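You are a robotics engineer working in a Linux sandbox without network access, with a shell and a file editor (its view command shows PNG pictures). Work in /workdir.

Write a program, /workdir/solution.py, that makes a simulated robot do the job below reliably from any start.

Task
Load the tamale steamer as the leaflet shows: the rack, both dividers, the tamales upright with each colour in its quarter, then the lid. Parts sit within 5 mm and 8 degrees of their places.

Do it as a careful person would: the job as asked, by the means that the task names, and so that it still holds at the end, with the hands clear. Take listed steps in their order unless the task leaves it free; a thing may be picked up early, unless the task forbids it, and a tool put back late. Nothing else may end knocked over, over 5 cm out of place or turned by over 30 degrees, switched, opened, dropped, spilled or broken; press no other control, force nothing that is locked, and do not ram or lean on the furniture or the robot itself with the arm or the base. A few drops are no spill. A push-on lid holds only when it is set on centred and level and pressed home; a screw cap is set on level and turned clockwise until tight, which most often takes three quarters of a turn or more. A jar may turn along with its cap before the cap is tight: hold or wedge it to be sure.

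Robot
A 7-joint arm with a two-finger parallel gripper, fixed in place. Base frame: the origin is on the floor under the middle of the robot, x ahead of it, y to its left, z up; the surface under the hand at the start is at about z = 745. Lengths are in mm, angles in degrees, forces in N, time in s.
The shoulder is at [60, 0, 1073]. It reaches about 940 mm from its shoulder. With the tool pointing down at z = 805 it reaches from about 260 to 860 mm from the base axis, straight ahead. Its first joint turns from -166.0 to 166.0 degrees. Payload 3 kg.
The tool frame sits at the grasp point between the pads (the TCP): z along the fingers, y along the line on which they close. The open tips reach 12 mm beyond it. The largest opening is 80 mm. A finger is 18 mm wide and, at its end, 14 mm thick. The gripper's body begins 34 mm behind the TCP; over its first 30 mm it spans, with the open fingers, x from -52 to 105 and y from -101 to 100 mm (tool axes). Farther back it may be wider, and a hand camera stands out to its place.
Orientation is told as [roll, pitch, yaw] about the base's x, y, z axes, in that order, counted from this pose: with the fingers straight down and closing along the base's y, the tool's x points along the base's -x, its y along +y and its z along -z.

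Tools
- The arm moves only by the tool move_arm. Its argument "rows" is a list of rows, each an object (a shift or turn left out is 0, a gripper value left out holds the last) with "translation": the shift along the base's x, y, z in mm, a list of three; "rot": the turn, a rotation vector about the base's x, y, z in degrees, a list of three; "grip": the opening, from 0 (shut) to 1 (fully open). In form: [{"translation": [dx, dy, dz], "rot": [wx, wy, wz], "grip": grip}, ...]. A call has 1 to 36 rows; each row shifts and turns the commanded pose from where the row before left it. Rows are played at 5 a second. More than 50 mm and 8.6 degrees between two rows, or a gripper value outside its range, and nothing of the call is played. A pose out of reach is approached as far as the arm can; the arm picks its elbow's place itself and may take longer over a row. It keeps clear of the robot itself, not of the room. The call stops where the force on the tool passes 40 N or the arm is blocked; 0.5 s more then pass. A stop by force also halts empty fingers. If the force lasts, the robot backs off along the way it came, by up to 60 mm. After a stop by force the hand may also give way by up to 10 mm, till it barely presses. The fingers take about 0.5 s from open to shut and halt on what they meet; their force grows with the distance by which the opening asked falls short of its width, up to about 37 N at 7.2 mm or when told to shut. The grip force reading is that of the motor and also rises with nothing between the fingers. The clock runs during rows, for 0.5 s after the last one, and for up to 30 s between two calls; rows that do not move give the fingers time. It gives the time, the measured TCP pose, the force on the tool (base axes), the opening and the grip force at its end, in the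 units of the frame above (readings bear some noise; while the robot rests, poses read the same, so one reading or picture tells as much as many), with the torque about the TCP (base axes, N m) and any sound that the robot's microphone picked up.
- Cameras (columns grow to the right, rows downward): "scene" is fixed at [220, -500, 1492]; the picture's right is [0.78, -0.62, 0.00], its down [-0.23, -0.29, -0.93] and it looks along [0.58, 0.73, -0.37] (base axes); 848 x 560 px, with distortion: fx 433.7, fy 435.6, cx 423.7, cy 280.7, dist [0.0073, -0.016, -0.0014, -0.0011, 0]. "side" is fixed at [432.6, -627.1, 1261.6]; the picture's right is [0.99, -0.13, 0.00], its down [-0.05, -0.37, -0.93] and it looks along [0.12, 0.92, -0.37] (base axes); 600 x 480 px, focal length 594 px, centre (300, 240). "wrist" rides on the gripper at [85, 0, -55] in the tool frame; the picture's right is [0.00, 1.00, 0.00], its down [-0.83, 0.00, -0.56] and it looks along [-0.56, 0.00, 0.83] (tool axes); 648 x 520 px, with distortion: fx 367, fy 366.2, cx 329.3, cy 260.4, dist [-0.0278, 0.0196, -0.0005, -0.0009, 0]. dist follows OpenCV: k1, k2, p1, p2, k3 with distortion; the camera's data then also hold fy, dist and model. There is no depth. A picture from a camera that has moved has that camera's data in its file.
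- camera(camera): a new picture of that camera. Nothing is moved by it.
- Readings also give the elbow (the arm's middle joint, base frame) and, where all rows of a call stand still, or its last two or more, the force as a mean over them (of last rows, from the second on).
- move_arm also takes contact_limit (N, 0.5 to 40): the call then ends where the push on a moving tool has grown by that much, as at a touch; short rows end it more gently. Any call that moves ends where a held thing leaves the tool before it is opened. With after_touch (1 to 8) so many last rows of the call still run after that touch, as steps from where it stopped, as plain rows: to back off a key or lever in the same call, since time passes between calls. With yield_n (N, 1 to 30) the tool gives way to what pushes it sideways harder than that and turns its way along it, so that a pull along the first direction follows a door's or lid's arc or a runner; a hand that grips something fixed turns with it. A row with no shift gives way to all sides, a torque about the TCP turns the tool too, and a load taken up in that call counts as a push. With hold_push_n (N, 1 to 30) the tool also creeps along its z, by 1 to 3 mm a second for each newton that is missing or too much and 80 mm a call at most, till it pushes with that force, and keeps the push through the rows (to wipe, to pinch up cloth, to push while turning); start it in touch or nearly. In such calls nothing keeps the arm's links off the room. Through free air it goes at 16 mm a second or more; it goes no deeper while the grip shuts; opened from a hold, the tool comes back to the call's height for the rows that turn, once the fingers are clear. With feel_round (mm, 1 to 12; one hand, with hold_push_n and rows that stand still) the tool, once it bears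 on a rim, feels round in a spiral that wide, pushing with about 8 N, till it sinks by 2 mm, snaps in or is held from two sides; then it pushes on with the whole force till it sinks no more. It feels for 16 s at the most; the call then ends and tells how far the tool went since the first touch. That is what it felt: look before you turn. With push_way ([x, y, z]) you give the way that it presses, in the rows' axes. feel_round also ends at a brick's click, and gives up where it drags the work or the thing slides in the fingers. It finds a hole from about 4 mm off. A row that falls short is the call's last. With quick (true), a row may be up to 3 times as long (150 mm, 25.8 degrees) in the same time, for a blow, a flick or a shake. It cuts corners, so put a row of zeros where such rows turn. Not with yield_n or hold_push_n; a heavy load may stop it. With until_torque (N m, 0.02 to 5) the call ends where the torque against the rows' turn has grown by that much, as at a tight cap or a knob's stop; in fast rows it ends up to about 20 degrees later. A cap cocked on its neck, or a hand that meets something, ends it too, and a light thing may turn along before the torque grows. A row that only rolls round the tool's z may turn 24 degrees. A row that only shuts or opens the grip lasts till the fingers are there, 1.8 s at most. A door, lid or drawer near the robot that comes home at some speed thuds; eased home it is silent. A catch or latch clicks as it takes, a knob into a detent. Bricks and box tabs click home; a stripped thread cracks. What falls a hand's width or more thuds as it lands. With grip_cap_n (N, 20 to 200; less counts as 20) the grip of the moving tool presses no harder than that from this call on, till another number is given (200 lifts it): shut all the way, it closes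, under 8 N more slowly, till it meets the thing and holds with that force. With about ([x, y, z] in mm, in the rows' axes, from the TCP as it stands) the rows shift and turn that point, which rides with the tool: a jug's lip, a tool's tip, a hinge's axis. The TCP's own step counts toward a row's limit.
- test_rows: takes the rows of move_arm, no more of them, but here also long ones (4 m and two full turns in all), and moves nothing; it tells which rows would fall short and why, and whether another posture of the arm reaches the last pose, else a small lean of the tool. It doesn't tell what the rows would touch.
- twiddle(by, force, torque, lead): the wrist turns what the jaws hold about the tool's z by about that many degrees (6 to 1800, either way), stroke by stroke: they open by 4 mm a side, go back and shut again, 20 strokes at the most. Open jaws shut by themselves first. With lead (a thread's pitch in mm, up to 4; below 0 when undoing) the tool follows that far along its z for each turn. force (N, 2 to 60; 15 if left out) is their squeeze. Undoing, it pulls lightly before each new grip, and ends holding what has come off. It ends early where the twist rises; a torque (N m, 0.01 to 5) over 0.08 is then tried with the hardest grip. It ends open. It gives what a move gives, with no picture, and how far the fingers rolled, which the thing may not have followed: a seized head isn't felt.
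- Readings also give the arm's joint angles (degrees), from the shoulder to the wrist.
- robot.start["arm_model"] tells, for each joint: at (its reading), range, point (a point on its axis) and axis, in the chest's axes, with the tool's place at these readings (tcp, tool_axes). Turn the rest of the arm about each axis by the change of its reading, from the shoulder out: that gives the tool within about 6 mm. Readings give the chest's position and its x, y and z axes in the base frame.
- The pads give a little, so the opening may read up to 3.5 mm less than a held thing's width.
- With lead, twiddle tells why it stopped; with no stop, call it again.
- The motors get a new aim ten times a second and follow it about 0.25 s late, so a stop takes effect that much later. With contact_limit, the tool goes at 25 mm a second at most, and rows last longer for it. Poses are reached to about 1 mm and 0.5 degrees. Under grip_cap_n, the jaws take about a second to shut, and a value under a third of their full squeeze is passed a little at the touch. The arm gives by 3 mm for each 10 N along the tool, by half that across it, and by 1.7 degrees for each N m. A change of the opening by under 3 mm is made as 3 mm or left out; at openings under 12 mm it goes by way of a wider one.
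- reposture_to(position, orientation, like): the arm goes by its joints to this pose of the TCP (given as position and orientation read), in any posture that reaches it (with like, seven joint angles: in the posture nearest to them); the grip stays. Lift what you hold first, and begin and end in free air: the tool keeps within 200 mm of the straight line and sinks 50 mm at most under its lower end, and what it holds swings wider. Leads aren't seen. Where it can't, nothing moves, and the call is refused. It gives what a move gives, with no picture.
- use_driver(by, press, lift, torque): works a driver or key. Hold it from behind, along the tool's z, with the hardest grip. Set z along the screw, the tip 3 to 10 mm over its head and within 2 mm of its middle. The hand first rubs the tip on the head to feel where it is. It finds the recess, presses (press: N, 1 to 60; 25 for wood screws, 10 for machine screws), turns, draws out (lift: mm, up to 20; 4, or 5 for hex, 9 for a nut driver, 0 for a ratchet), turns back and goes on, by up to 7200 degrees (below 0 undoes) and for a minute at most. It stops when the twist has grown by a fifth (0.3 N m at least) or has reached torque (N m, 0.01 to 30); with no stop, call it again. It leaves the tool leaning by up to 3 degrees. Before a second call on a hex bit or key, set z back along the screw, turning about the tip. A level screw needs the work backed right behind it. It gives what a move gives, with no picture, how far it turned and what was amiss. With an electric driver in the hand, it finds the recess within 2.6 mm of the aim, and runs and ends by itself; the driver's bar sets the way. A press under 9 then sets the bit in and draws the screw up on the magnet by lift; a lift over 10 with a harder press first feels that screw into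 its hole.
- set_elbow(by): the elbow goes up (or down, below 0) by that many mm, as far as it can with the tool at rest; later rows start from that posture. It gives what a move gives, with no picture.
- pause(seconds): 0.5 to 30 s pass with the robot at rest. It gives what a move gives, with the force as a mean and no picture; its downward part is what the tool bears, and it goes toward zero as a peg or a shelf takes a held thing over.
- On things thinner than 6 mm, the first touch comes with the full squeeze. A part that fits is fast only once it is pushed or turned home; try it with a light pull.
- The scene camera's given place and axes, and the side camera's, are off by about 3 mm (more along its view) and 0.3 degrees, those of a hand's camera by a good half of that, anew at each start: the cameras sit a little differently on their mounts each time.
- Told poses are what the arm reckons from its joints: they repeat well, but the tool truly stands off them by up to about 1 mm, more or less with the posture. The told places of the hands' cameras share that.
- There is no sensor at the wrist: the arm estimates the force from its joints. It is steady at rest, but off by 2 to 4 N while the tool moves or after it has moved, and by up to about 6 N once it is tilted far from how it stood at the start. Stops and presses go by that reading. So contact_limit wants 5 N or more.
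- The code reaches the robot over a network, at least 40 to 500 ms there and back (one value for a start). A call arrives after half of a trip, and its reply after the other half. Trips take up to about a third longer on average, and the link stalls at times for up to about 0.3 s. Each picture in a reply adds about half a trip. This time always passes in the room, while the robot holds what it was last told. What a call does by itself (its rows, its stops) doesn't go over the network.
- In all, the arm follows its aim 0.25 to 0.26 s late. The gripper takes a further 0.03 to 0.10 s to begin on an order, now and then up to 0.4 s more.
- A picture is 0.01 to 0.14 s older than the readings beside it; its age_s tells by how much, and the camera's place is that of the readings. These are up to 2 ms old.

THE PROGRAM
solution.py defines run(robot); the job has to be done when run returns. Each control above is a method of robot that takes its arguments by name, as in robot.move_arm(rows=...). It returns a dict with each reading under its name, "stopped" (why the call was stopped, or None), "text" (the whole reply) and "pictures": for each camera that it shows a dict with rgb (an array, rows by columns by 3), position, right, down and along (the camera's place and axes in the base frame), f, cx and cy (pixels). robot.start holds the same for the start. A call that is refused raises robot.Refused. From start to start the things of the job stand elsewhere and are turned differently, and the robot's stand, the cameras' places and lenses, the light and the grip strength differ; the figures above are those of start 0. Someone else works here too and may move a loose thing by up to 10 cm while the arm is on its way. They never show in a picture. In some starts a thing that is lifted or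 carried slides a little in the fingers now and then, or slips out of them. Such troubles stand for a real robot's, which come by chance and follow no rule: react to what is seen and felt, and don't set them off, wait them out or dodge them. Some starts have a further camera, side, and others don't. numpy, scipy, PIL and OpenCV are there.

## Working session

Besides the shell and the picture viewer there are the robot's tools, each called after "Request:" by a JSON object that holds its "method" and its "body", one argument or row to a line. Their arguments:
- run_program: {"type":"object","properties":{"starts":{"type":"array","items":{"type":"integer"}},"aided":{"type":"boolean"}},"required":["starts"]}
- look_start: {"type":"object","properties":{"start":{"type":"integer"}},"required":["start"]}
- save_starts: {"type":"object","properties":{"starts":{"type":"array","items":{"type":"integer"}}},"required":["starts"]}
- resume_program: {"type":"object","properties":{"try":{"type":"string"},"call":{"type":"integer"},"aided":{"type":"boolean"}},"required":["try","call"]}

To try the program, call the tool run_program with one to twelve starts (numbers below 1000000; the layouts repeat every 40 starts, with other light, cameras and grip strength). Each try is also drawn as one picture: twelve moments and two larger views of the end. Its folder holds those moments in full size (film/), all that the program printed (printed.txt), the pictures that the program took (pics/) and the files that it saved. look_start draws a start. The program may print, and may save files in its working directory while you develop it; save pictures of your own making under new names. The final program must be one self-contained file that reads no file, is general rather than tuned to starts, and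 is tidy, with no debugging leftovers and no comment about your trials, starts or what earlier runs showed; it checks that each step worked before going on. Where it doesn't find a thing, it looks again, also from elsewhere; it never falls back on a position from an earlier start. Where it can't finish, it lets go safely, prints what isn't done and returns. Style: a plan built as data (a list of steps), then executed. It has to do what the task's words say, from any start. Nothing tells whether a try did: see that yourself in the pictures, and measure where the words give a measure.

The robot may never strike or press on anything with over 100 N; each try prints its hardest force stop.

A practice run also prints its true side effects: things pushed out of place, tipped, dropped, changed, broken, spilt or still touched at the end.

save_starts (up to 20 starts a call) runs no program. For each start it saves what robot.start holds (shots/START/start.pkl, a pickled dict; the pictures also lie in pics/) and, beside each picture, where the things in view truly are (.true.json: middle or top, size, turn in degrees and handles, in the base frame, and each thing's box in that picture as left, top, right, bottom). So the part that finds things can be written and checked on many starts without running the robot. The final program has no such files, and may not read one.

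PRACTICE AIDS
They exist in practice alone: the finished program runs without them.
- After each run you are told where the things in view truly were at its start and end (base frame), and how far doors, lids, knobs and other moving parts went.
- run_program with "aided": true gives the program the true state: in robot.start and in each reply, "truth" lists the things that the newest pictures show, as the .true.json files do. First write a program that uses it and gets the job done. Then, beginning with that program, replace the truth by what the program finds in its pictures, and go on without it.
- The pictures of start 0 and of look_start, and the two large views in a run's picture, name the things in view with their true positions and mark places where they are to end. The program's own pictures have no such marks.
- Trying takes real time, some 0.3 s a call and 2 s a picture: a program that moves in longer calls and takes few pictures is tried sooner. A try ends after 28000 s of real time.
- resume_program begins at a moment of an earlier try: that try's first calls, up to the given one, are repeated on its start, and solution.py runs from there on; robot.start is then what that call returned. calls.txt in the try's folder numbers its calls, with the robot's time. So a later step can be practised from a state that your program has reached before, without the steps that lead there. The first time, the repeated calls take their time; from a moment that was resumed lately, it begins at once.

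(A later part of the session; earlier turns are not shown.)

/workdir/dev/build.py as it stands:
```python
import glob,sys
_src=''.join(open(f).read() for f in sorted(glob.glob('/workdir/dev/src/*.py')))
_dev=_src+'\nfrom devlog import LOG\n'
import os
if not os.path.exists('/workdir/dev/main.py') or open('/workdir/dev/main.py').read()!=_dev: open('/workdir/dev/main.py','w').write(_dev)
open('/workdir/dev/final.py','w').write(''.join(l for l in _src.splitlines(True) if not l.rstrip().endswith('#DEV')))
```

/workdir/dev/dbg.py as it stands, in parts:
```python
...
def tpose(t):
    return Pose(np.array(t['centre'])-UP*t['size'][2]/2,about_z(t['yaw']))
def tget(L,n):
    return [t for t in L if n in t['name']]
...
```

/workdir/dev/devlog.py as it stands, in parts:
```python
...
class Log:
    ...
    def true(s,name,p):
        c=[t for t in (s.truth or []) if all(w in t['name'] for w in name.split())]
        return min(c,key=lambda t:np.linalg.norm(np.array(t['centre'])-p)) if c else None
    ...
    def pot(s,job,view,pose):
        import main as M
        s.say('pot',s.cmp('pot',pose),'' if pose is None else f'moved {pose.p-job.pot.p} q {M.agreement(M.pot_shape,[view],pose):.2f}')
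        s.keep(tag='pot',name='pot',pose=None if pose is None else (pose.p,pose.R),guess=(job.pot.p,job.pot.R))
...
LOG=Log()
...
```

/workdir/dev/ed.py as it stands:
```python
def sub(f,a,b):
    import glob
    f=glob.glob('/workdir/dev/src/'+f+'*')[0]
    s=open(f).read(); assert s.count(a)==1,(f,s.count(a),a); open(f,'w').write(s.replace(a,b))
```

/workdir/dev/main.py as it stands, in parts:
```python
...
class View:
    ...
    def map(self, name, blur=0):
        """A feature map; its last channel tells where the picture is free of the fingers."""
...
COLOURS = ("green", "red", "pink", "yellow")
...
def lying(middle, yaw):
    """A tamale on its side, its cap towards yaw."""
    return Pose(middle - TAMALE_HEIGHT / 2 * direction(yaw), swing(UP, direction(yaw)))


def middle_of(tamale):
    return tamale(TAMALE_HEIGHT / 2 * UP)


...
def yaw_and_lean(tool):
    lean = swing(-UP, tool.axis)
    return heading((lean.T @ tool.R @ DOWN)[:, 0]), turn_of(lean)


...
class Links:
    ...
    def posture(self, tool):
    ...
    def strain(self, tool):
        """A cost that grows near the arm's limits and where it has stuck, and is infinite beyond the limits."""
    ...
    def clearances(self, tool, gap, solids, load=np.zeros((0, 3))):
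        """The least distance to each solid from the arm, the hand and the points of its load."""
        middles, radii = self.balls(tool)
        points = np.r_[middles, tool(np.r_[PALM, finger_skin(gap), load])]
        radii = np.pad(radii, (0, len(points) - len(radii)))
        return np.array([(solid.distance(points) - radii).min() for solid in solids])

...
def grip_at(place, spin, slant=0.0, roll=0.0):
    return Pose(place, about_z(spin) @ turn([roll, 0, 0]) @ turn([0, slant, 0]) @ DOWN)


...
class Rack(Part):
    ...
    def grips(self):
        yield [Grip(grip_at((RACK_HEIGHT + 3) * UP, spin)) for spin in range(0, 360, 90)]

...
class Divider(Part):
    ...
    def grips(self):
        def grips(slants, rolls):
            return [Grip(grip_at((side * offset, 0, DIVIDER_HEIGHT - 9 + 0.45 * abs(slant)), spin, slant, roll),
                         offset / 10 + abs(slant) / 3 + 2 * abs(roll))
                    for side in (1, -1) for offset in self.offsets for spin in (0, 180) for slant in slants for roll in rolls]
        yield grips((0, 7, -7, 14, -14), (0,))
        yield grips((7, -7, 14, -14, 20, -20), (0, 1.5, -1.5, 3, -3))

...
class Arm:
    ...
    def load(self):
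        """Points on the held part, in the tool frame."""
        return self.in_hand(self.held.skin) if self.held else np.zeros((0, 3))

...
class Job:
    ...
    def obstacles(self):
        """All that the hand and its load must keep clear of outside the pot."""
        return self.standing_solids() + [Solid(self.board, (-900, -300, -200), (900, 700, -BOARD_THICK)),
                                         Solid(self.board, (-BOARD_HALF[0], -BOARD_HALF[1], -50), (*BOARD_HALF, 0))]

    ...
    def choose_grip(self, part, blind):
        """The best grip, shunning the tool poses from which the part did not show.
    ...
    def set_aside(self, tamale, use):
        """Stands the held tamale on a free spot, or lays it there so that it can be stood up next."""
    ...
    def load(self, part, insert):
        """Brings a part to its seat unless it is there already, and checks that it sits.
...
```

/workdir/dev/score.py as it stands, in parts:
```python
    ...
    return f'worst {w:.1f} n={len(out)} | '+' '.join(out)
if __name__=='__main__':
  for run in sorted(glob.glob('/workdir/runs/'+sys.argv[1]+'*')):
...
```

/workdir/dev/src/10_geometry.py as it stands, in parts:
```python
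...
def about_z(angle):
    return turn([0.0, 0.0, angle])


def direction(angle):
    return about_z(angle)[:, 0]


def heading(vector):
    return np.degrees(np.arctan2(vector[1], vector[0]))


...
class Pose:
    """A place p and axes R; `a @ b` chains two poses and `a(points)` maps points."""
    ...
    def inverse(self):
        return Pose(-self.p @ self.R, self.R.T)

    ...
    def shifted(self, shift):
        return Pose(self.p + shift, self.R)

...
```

```bash
cd /workdir/dev; cat > sim.py <<'E'
from dbg import *
import devlog
devlog.LOG.say=lambda *a:None
class Fake:
    Refused=RuntimeError
    def __init__(s,start): s.start=start
    def test_rows(s,rows): return {'text':''}
def truth(n):
    T={}
    for f in glob.glob(f'/workdir/shots/{n}/pics/*.true.json'):
        for t in json.load(open(f))['things']: T[(t['name'],tuple(np.round(t['centre'])))]=t
    return list(T.values())
def make(n):
    job=Job(Fake(pickle.load(open(f'/workdir/shots/{n}/start.pkl','rb')))); T=truth(n)
    lo=tpose(tget(T,'lower')[0]); up=tpose(tget(T,'upper')[0]); R=about_z(heading(up.p-lo.p)-90)
    job.board=Pose(lo.p-R@np.array([-335,75,0]),R); job.pot=tpose(tget(T,'pot')[0])
    if job.board.R[:,1]@job.pot.R[:,1]<0: job.pot.R=job.pot.R@about_z(180)
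    job.rack.pose=tpose(tget(T,'rack')[0]); job.lid.pose=tpose(tget(T,'lid')[0])
    job.dividers['lower'].pose=lo; job.dividers['upper'].pose=up
    L=tget(T,'leaflet')
    if L:
        c=np.array(L[0]['centre']); Rl=about_z(L[0]['yaw']); job.leaflet=Pose(np.r_[c[:2],745]-Rl@[0,76,0],Rl)
    for p in job.parts: p.board=job.board
    for c in COLOURS:
        for tam,t in zip([x for x in job.tamales if x.colour==c],tget(T,c)):
            tam.pose=tpose(t) if t['tilt']<45 else lying(np.array(t['centre']),t['yaw']); tam.t=t
    return job
class Done(Exception): pass
def chain(job,tam):
    out=[]
    for _ in range(4):
        costs=[]
        b=job.best
        def best(o):
            r=b(o); costs.append(r and r[0]); return r
        job.best=best
        try:
            g=job.choose_grip(tam,[]); out.append(f'{g.use}{costs[-1]:.0f}')
            if g.use=='load': return True,out
            arm=job.arm; arm.pose=tam.pose@g.tool; arm.held=tam; arm.in_hand=g.tool.inverse; arm.gap=36
            res={}
            job.travel=lambda t:None; job.check_hold=lambda v:None; arm.view=lambda:None; arm.move=lambda *a,**k:None; arm.lower=lambda *a,**k:None
            def let_go(p): tam.pose=p; arm.held=None; arm.gap=80
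            job.let_go=let_go
            job.set_aside(tam,g.use); out.append(f'(set{costs[-1]:.0f})')
        except Setback as e:
            job.arm.held=None; return False,out+[str(e)]
        finally: job.best=b
    return False,out
if __name__=='__main__':
    for n in map(int,sys.argv[1:]):
        job=make(n); row=[]
        def cost(p):
            r=[]; b=job.best
            def best(o): x=b(o); r.append(x and x[0]); return x
            job.best=best
            try: job.choose_grip(p,[]); return f'{r[-1]:.0f}'
            except Setback: return 'FAIL'
            finally: job.best=b
        for p in [job.rack,*job.dividers.values()]:
            row.append(cost(p)); p.pose=job.pot; p.loaded=True
        for tam in job.tamales:
            if not tam.pose: continue
            if tam.pose.tilt>45:
                m=middle_of(tam.pose); y=heading(tam.pose.axis)
                for d in (0,90,180,270):
                    tam.pose=lying(m,y+d); row.append(f'[{d}:'+' '.join(chain(job,tam)[1])+']')
            else: row.append(' '.join(chain(job,tam)[1]).replace('load',''))
            tam.pose=job.pot; tam.loaded=True
        row.append('lid '+cost(job.lid))
        print(n,*row,flush=True)
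E
time python3 sim.py 35 18 3
```

```text
35 1 2 4 1 1 1 1 2 1 [0:the yellow tamale cannot be reached] [90:the yellow tamale cannot be reached] [180:the yellow tamale cannot be reached] [270:lay31 (set14) stand15 (set7) load1] 1 lid 2
18 1 2 5 2 1 1 stand27 (set7) 1 1 1 [0:stand16 (set8) load1] [90:lay19 (set14) stand15 (set8) load1] [180:stand16 (set8) load1] [270:stand17 (set8) load1] 2 lid 2
3 1 2 4 1 [0:lay34 (set13) stand14 (set7) load1] [90:lay25 (set14) stand15 (set7) load1] [180:lay34 (set14) stand15 (set7) load2] [270:lay27 (set14) stand15 (set7) load1] 1 1 3 2 1 1 lid 2
real	0m21.967s
user	0m21.889s
sys	0m0.147s
```

```bash
cd /workdir/dev; grep "grip red" ../runs/021_start18/log.txt; cat > /tmp/t.py <<'E'
import sys; sys.path.insert(0,'/workdir/dev')
from sim import *
job=make(35); tam=[t for t in job.tamales if t.pose.tilt>45][0]
for p in job.parts:
    if p is not tam and p is not job.lid: p.pose=job.pot; p.loaded=True
print(job.leaflet.p, job.board.inverse(middle_of(tam.pose)), job.board.inverse(job.leaflet.p))
R=[]
for gs in tam.grips():
    for g in gs:
        t=tam.pose@g.tool; a=job.links.posture(t); c=job.links.clearances(t,52,job.obstacles())
        R.append((a.stretch,g.tool.p,yaw_and_lean(t)[1],a.twist,job.links.strain(t),job.links.strain(t.shifted(30*UP)),c.min(),c.argmin()))
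R.sort(key=lambda r:r[0])
for r in R[:25]: print(*[np.round(x,1) for x in r])
E
python3 /tmp/t.py
```

```text
[133] grip red tamale load 1.27 [ 0.  0. 99.] D296 bend19 roll0 tw-8
[157] grip red tamale stand 6.89 [ 0.  0. 80.] D672 bend20 roll16 tw-46
[174] grip red tamale load 1.30 [ 0.  0. 99.] D486 bend34 roll0 tw43Traceback (most recent call last):
  File "/tmp/t.py", line 6, in <module>
    print(job.leaflet.p, job.board.inverse(middle_of(tam.pose)), job.board.inverse(job.leaflet.p))
          ^^^^^^^^^^^^^
AttributeError: 'NoneType' object has no attribute 'p'
```

View /workdir/shots/35/pics/000_scene.png

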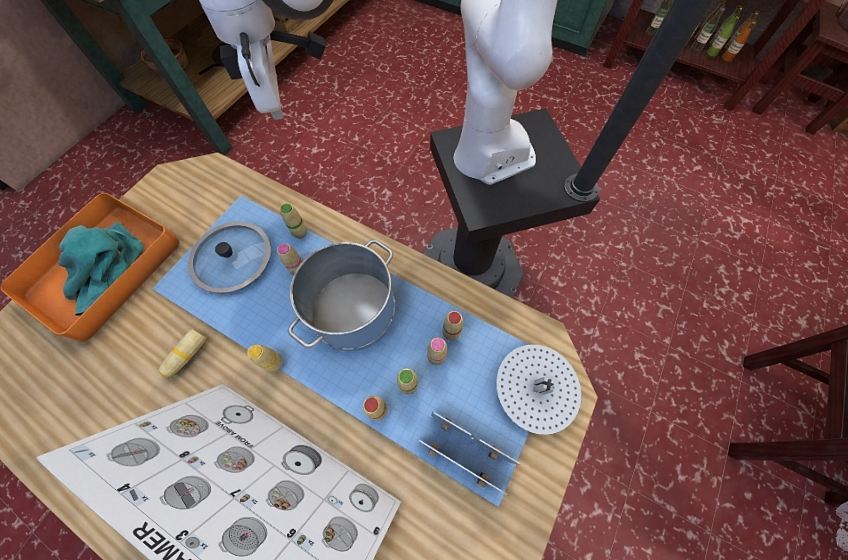

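```bash
cd /workdir/dev; grep "world yellow\|world pot" ../runs/021_start35/log.txt | tail -3;  cat > /tmp/t.py <<'E'
import sys; sys.path.insert(0,'/workdir/dev')
from sim import *
job=make(35); tam=[t for t in job.tamales if t.pose.tilt>45][0]
for p in job.parts:
    if p is not tam and p is not job.lid: p.pose=job.pot; p.loaded=True
tam.pose=lying(middle_of(tam.pose)+UP,44)
print(job.board.inverse(middle_of(tam.pose)))
R=[]
for gs in tam.grips():
    for g in gs:
        t=tam.pose@g.tool; a=job.links.posture(t); c=job.links.clearances(t,52,job.obstacles())
        R.append((a.stretch,g.tool.p,yaw_and_lean(t)[1],a.bend,a.twist,job.links.strain(t),job.links.strain(t.shifted(30*UP)),c.min(),c.argmin()))
R.sort(key=lambda r:r[0])
for r in R[:45]: print(*[np.round(x,1) for x in r])
E
python3 /tmp/t.py
```

```text
[13] world pot [476.1 348.9 821.5] yaw -52.0 tilt 0.0 | true [-0.9 -0.1  0.5] dyaw 0.0 tilt 0 leaflet [-67.3 234.4  -9. ]
[13] world yellow tamale [655.4 418.5 804. ] yaw 0.0 tilt 0.0 | true [-0.6  0.5  0. ] dyaw -44.0 tilt 0
[13] world yellow tamale [836.4 349.6 764. ] yaw -1.5 tilt 90.0 | true [0.4 0.6 1. ] dyaw 44.5 tilt 90
[254.02 222.79  10.  ]
677.0 [-7.3 -3.6 50. ] [ 21.5 -42.6   0. ] -7.1 216.1 inf inf -42.3 4
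677.0 [-7.3 -3.6 50. ] [ 21.5 -42.6   0. ] -7.1 36.1 5.8 5.6 -42.3 4
681.8 [-3.3 -2.3 50. ] [ 26.3 -37.4   0. ] 1.0 -125.1 inf inf -10.0 4
681.8 [-3.3 -2.3 50. ] [ 26.3 -37.4   0. ] 1.0 54.9 5.5 4.9 -23.7 10
685.7 [-7.3 -3.6 50. ] [  9.4 -33.2   0. ] 13.4 11.1 1.4 0.0 -22.0 4
685.7 [-7.3 -3.6 50. ] [  9.4 -33.2   0. ] 13.4 191.1 5.5 4.1 -22.0 4
688.1 [ 0.  0. 50.] [ 31.3 -32.4   0. ] 10.6 -114.7 inf inf -6.8 6
688.1 [ 0.  0. 50.] [ 31.3 -32.4   0. ] 10.6 65.3 2.0 0.0 -24.6 10
689.4 [-7.3 -3.6 64. ] [ 21.5 -42.6   0. ] -4.0 214.1 inf inf -43.7 4
689.4 [-7.3 -3.6 64. ] [ 21.5 -42.6   0. ] -4.0 34.1 6.8 4.4 -43.7 4
690.6 [-3.3 -2.3 50. ] [ 15.  -27.3   0. ] 17.6 208.1 inf inf 2.0 9
690.6 [-3.3 -2.3 50. ] [ 15.  -27.3   0. ] 17.6 28.1 2.6 0.9 2.0 9
690.9 [-2.4 -3.2 50. ] [ 36.4 -27.6   0. ] 20.5 -114.1 inf inf -3.2 6
690.9 [-2.4 -3.2 50. ] [ 36.4 -27.6   0. ] 20.5 65.9 2.7 1.0 -23.7 10
693.6 [-3.3 -2.3 64. ] [ 26.3 -37.4   0. ] 3.7 -128.5 inf inf -9.9 4
693.6 [-3.3 -2.3 64. ] [ 26.3 -37.4   0. ] 3.7 51.5 6.7 4.5 -18.8 10
694.6 [-3.8 -7.2 50. ] [ 41.8 -23.    0. ] 28.6 -117.3 inf inf 0.1 9
694.6 [-3.8 -7.2 50. ] [ 41.8 -23.    0. ] 28.6 62.7 3.6 2.0 -22.0 10
698.2 [ 0.  0. 50.] [ 20.8 -21.6   0. ] 24.9 218.3 inf inf 1.7 6
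698.2 [ 0.  0. 50.] [ 20.8 -21.6   0. ] 24.9 38.3 4.6 2.9 1.7 6
698.4 [-7.3 -3.6 64. ] [  9.4 -33.2   0. ] 17.0 191.6 8.6 6.9 -23.1 4
698.4 [-7.3 -3.6 64. ] [  9.4 -33.2   0. ] 17.0 11.6 4.6 2.8 -23.1 4
699.0 [ 0.  0. 64.] [ 31.3 -32.4   0. ] 13.2 -119.3 inf inf -8.4 6
699.0 [ 0.  0. 64.] [ 31.3 -32.4   0. ] 13.2 60.7 4.7 2.8 -19.7 10
700.3 [-2.4 -3.2 64. ] [ 36.4 -27.6   0. ] 23.4 -122.1 inf inf -4.4 6
700.3 [-2.4 -3.2 64. ] [ 36.4 -27.6   0. ] 23.4 57.9 5.1 3.4 -18.8 10
701.8 [-7.3 -3.6 78. ] [ 21.5 -42.6   0. ] -0.2 212.2 inf inf -39.3 4
701.8 [-7.3 -3.6 78. ] [ 21.5 -42.6   0. ] -0.2 32.2 8.5 6.4 -39.3 4
703.2 [-3.3 -2.3 64. ] [ 15.  -27.3   0. ] 21.5 206.5 inf inf 2.0 9
703.2 [-3.3 -2.3 64. ] [ 15.  -27.3   0. ] 21.5 26.5 5.8 4.1 2.0 9
705.2 [-3.8 -7.2 64. ] [ 41.8 -23.    0. ] 30.5 -122.0 inf inf -3.5 6
705.2 [-3.8 -7.2 64. ] [ 41.8 -23.    0. ] 30.5 58.0 6.3 4.7 -17.3 10
705.2 [-2.4 -3.2 50. ] [ 26.8 -16.    0. ] 33.5 42.5 6.3 4.8 2.0 9
705.2 [-2.4 -3.2 50. ] [ 26.8 -16.    0. ] 33.5 222.5 inf inf 2.0 9
705.4 [-3.3 -2.3 78. ] [ 26.3 -37.4   0. ] 7.2 -132.2 inf inf -12.9 6
705.4 [-3.3 -2.3 78. ] [ 26.3 -37.4   0. ] 7.2 47.8 7.7 5.9 -18.8 10
709.7 [ 0.  0. 78.] [ 31.3 -32.4   0. ] 16.9 -125.3 inf inf -16.9 6
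709.7 [ 0.  0. 78.] [ 31.3 -32.4   0. ] 16.9 54.7 7.4 5.6 -19.7 10
710.4 [ 0.  0. 64.] [ 20.8 -21.6   0. ] 29.0 215.1 inf inf -0.3 6
710.4 [ 0.  0. 64.] [ 20.8 -21.6   0. ] 29.0 35.1 7.6 6.0 1.3 6
711.0 [-7.3 -3.6 78. ] [  9.4 -33.2   0. ] 21.7 193.1 11.8 10.1 -23.5 4
711.0 [-7.3 -3.6 78. ] [  9.4 -33.2   0. ] 21.7 13.1 7.7 6.0 -23.5 4
711.0 [-2.4 -3.2 78. ] [ 36.4 -27.6   0. ] 26.7 -129.1 inf inf -12.9 6
711.0 [-2.4 -3.2 78. ] [ 36.4 -27.6   0. ] 26.7 50.9 7.7 6.1 -18.8 10
711.1 [-7.3 -3.6 50. ] [ -2.1 -23.2   0. ] 39.8 188.7 11.4 10.1 0.9 9
```

```bash
cd /workdir/dev; cat > /tmp/e.py <<'E'
import sys,re,glob; sys.path.insert(0,'/workdir/dev')
from ed import sub
sub('45','''                spin = heading(pose.R[2]) + roll
                return grip_at(height * UP + 0.45 * abs(roll) * direction(spin), spin + 90 - 90 * side, side * slant)
''','''                spin, lift = heading(pose.R[2]) + roll, (2.5 + 0.35 * abs(roll)) * bool(roll)
                return grip_at(height * UP + lift * direction(spin), spin + 90 - 90 * side, side * slant)
''')
E
python3 /tmp/e.py; sed -i 's/for d in (0,90,180,270)/for d in (90,270)/' sim.py; time python3 sim.py $(seq 0 2 39) > /tmp/a.txt & python3 sim.py $(seq 1 2 39) > /tmp/b.txt; wait; sort -n /tmp/a.txt /tmp/b.txt
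```

```text
0 1 2 4 1 1 1 1 3 1 1 stand24 (set7) 1 lid 2
1 2 2 4 1 2 1 2 1 1 1 1 lid 2
2 1 4 15 1 2 1 stand34 (set7) 1 1 1 1 1 lid 2
3 1 2 4 1 [90:lay25 (set14) stand15 (set7) load1] [270:lay27 (set14) stand15 (set7) load1] 1 1 3 2 1 1 lid 2
4 1 2 4 1 1 1 stand30 (set7) 1 1 1 1 stand25 (set8) 1 lid 7
5 1 4 4 1 1 1 1 2 1 1 1 lid 2
6 1 2 4 1 1 1 stand26 (set7) 1 2 2 1 1 lid 2
7 1 2 4 2 1 1 6 1 1 1 2 lid 2
8 1 2 4 1 1 [90:stand19 (set8) load1] [270:lay21 (set14) stand15 (set7) load1] 1 3 2 3 1 lid 2
9 1 1 3 1 1 1 stand25 (set7) 1 2 1 1 1 lid 2
10 1 6 27 1 2 1 1 2 1 1 stand44 (set7) 1 lid 3
11 1 2 10 2 stand26 (set7) 1 1 1 1 2 2 1 lid 2
12 1 2 4 stand26 (set7) 1 1 1 1 stand25 (set7) 1 2 1 1 lid 2
13 1 2 4 1 2 1 stand26 (set7) 1 1 1 1 2 lid 2
14 1 2 4 1 1 1 1 1 1 1 2 lid 2
15 1 2 4 2 1 1 1 1 1 1 1 lid 2
16 1 2 4 1 1 [90:lay22 (set14) stand15 (set7) load1] [270:stand17 (set8) load1] 1 2 1 1 1 lid 2
17 1 2 4 1 2 10 1 1 1 1 2 lid 2
18 1 2 5 2 1 1 stand27 (set7) 1 1 1 [90:lay19 (set14) stand15 (set8) load1] [270:stand17 (set8) load1] 2 lid 2
19 1 2 4 2 1 1 1 1 1 2 1 lid 2
20 1 2 4 1 2 [90:stand15 (set7) load1] [270:lay19 (set14) stand15 (set7) load1] 1 1 2 1 [90:lay25 (set13) stand17 (set7) load1] [270:lay24 (set14) stand16 (set7) load1] lid 2
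21 1 2 4 1 1 1 2 2 1 2 1 lid 2
22 1 2 6 1 1 [90:stand15 (set7) load1] [270:lay17 (set14) stand15 (set7) load1] 2 3 2 [90:stand16 (set7) load1] [270:lay17 (set14) stand15 (set7) load1] 10 lid 2
23 1 2 4 1 1 1 3 1 1 1 1 lid 2
24 1 2 4 1 1 [90:lay20 (set13) stand16 (set7) load1] [270:lay20 (set14) stand15 (set7) load1] 1 1 2 1 stand25 (set7) 1 lid 2
25 1 2 4 2 1 1 1 2 1 1 1 lid 2
26 2 2 4 1 1 1 stand26 (set7) 1 1 2 1 1 lid 2
27 1 2 11 2 1 1 stand35 (set7) 1 1 1 stand25 (set7) 1 2 lid 2
28 1 2 7 stand34 (set7) 1 2 1 3 stand26 (set7) 1 1 1 11 lid 2
29 1 2 4 1 2 1 stand27 (set7) 1 1 1 1 5 lid 2
30 1 2 4 1 1 1 1 1 1 1 1 lid 2
31 1 2 4 2 2 1 1 2 1 1 [90:stand17 (set7) load2] [270:stand17 (set7) load1] lid 2
32 1 2 7 stand33 (set7) 1 1 1 2 1 1 1 6 lid 2
33 1 2 4 1 1 1 1 2 1 1 1 lid 11
34 1 2 6 1 1 1 1 stand27 (set7) 1 1 2 10 lid 2
35 1 2 4 1 1 1 1 2 1 [90:lay42 (set14) stand16 (set7) load1] [270:lay31 (set14) stand15 (set7) load1] 1 lid 2
36 1 2 4 2 1 1 1 2 2 [90:lay21 (set14) stand15 (set7) load1] [270:stand17 (set7) load1] 1 lid 2
37 1 2 4 2 2 1 1 1 1 1 1 lid 2
38 1 2 4 1 2 8 1 2 1 1 1 lid 2
39 1 2 4 1 1 1 1 1 2 1 1 lid 4
real	1m17.842s
user	1m12.958s
sys	0m0.126s
```

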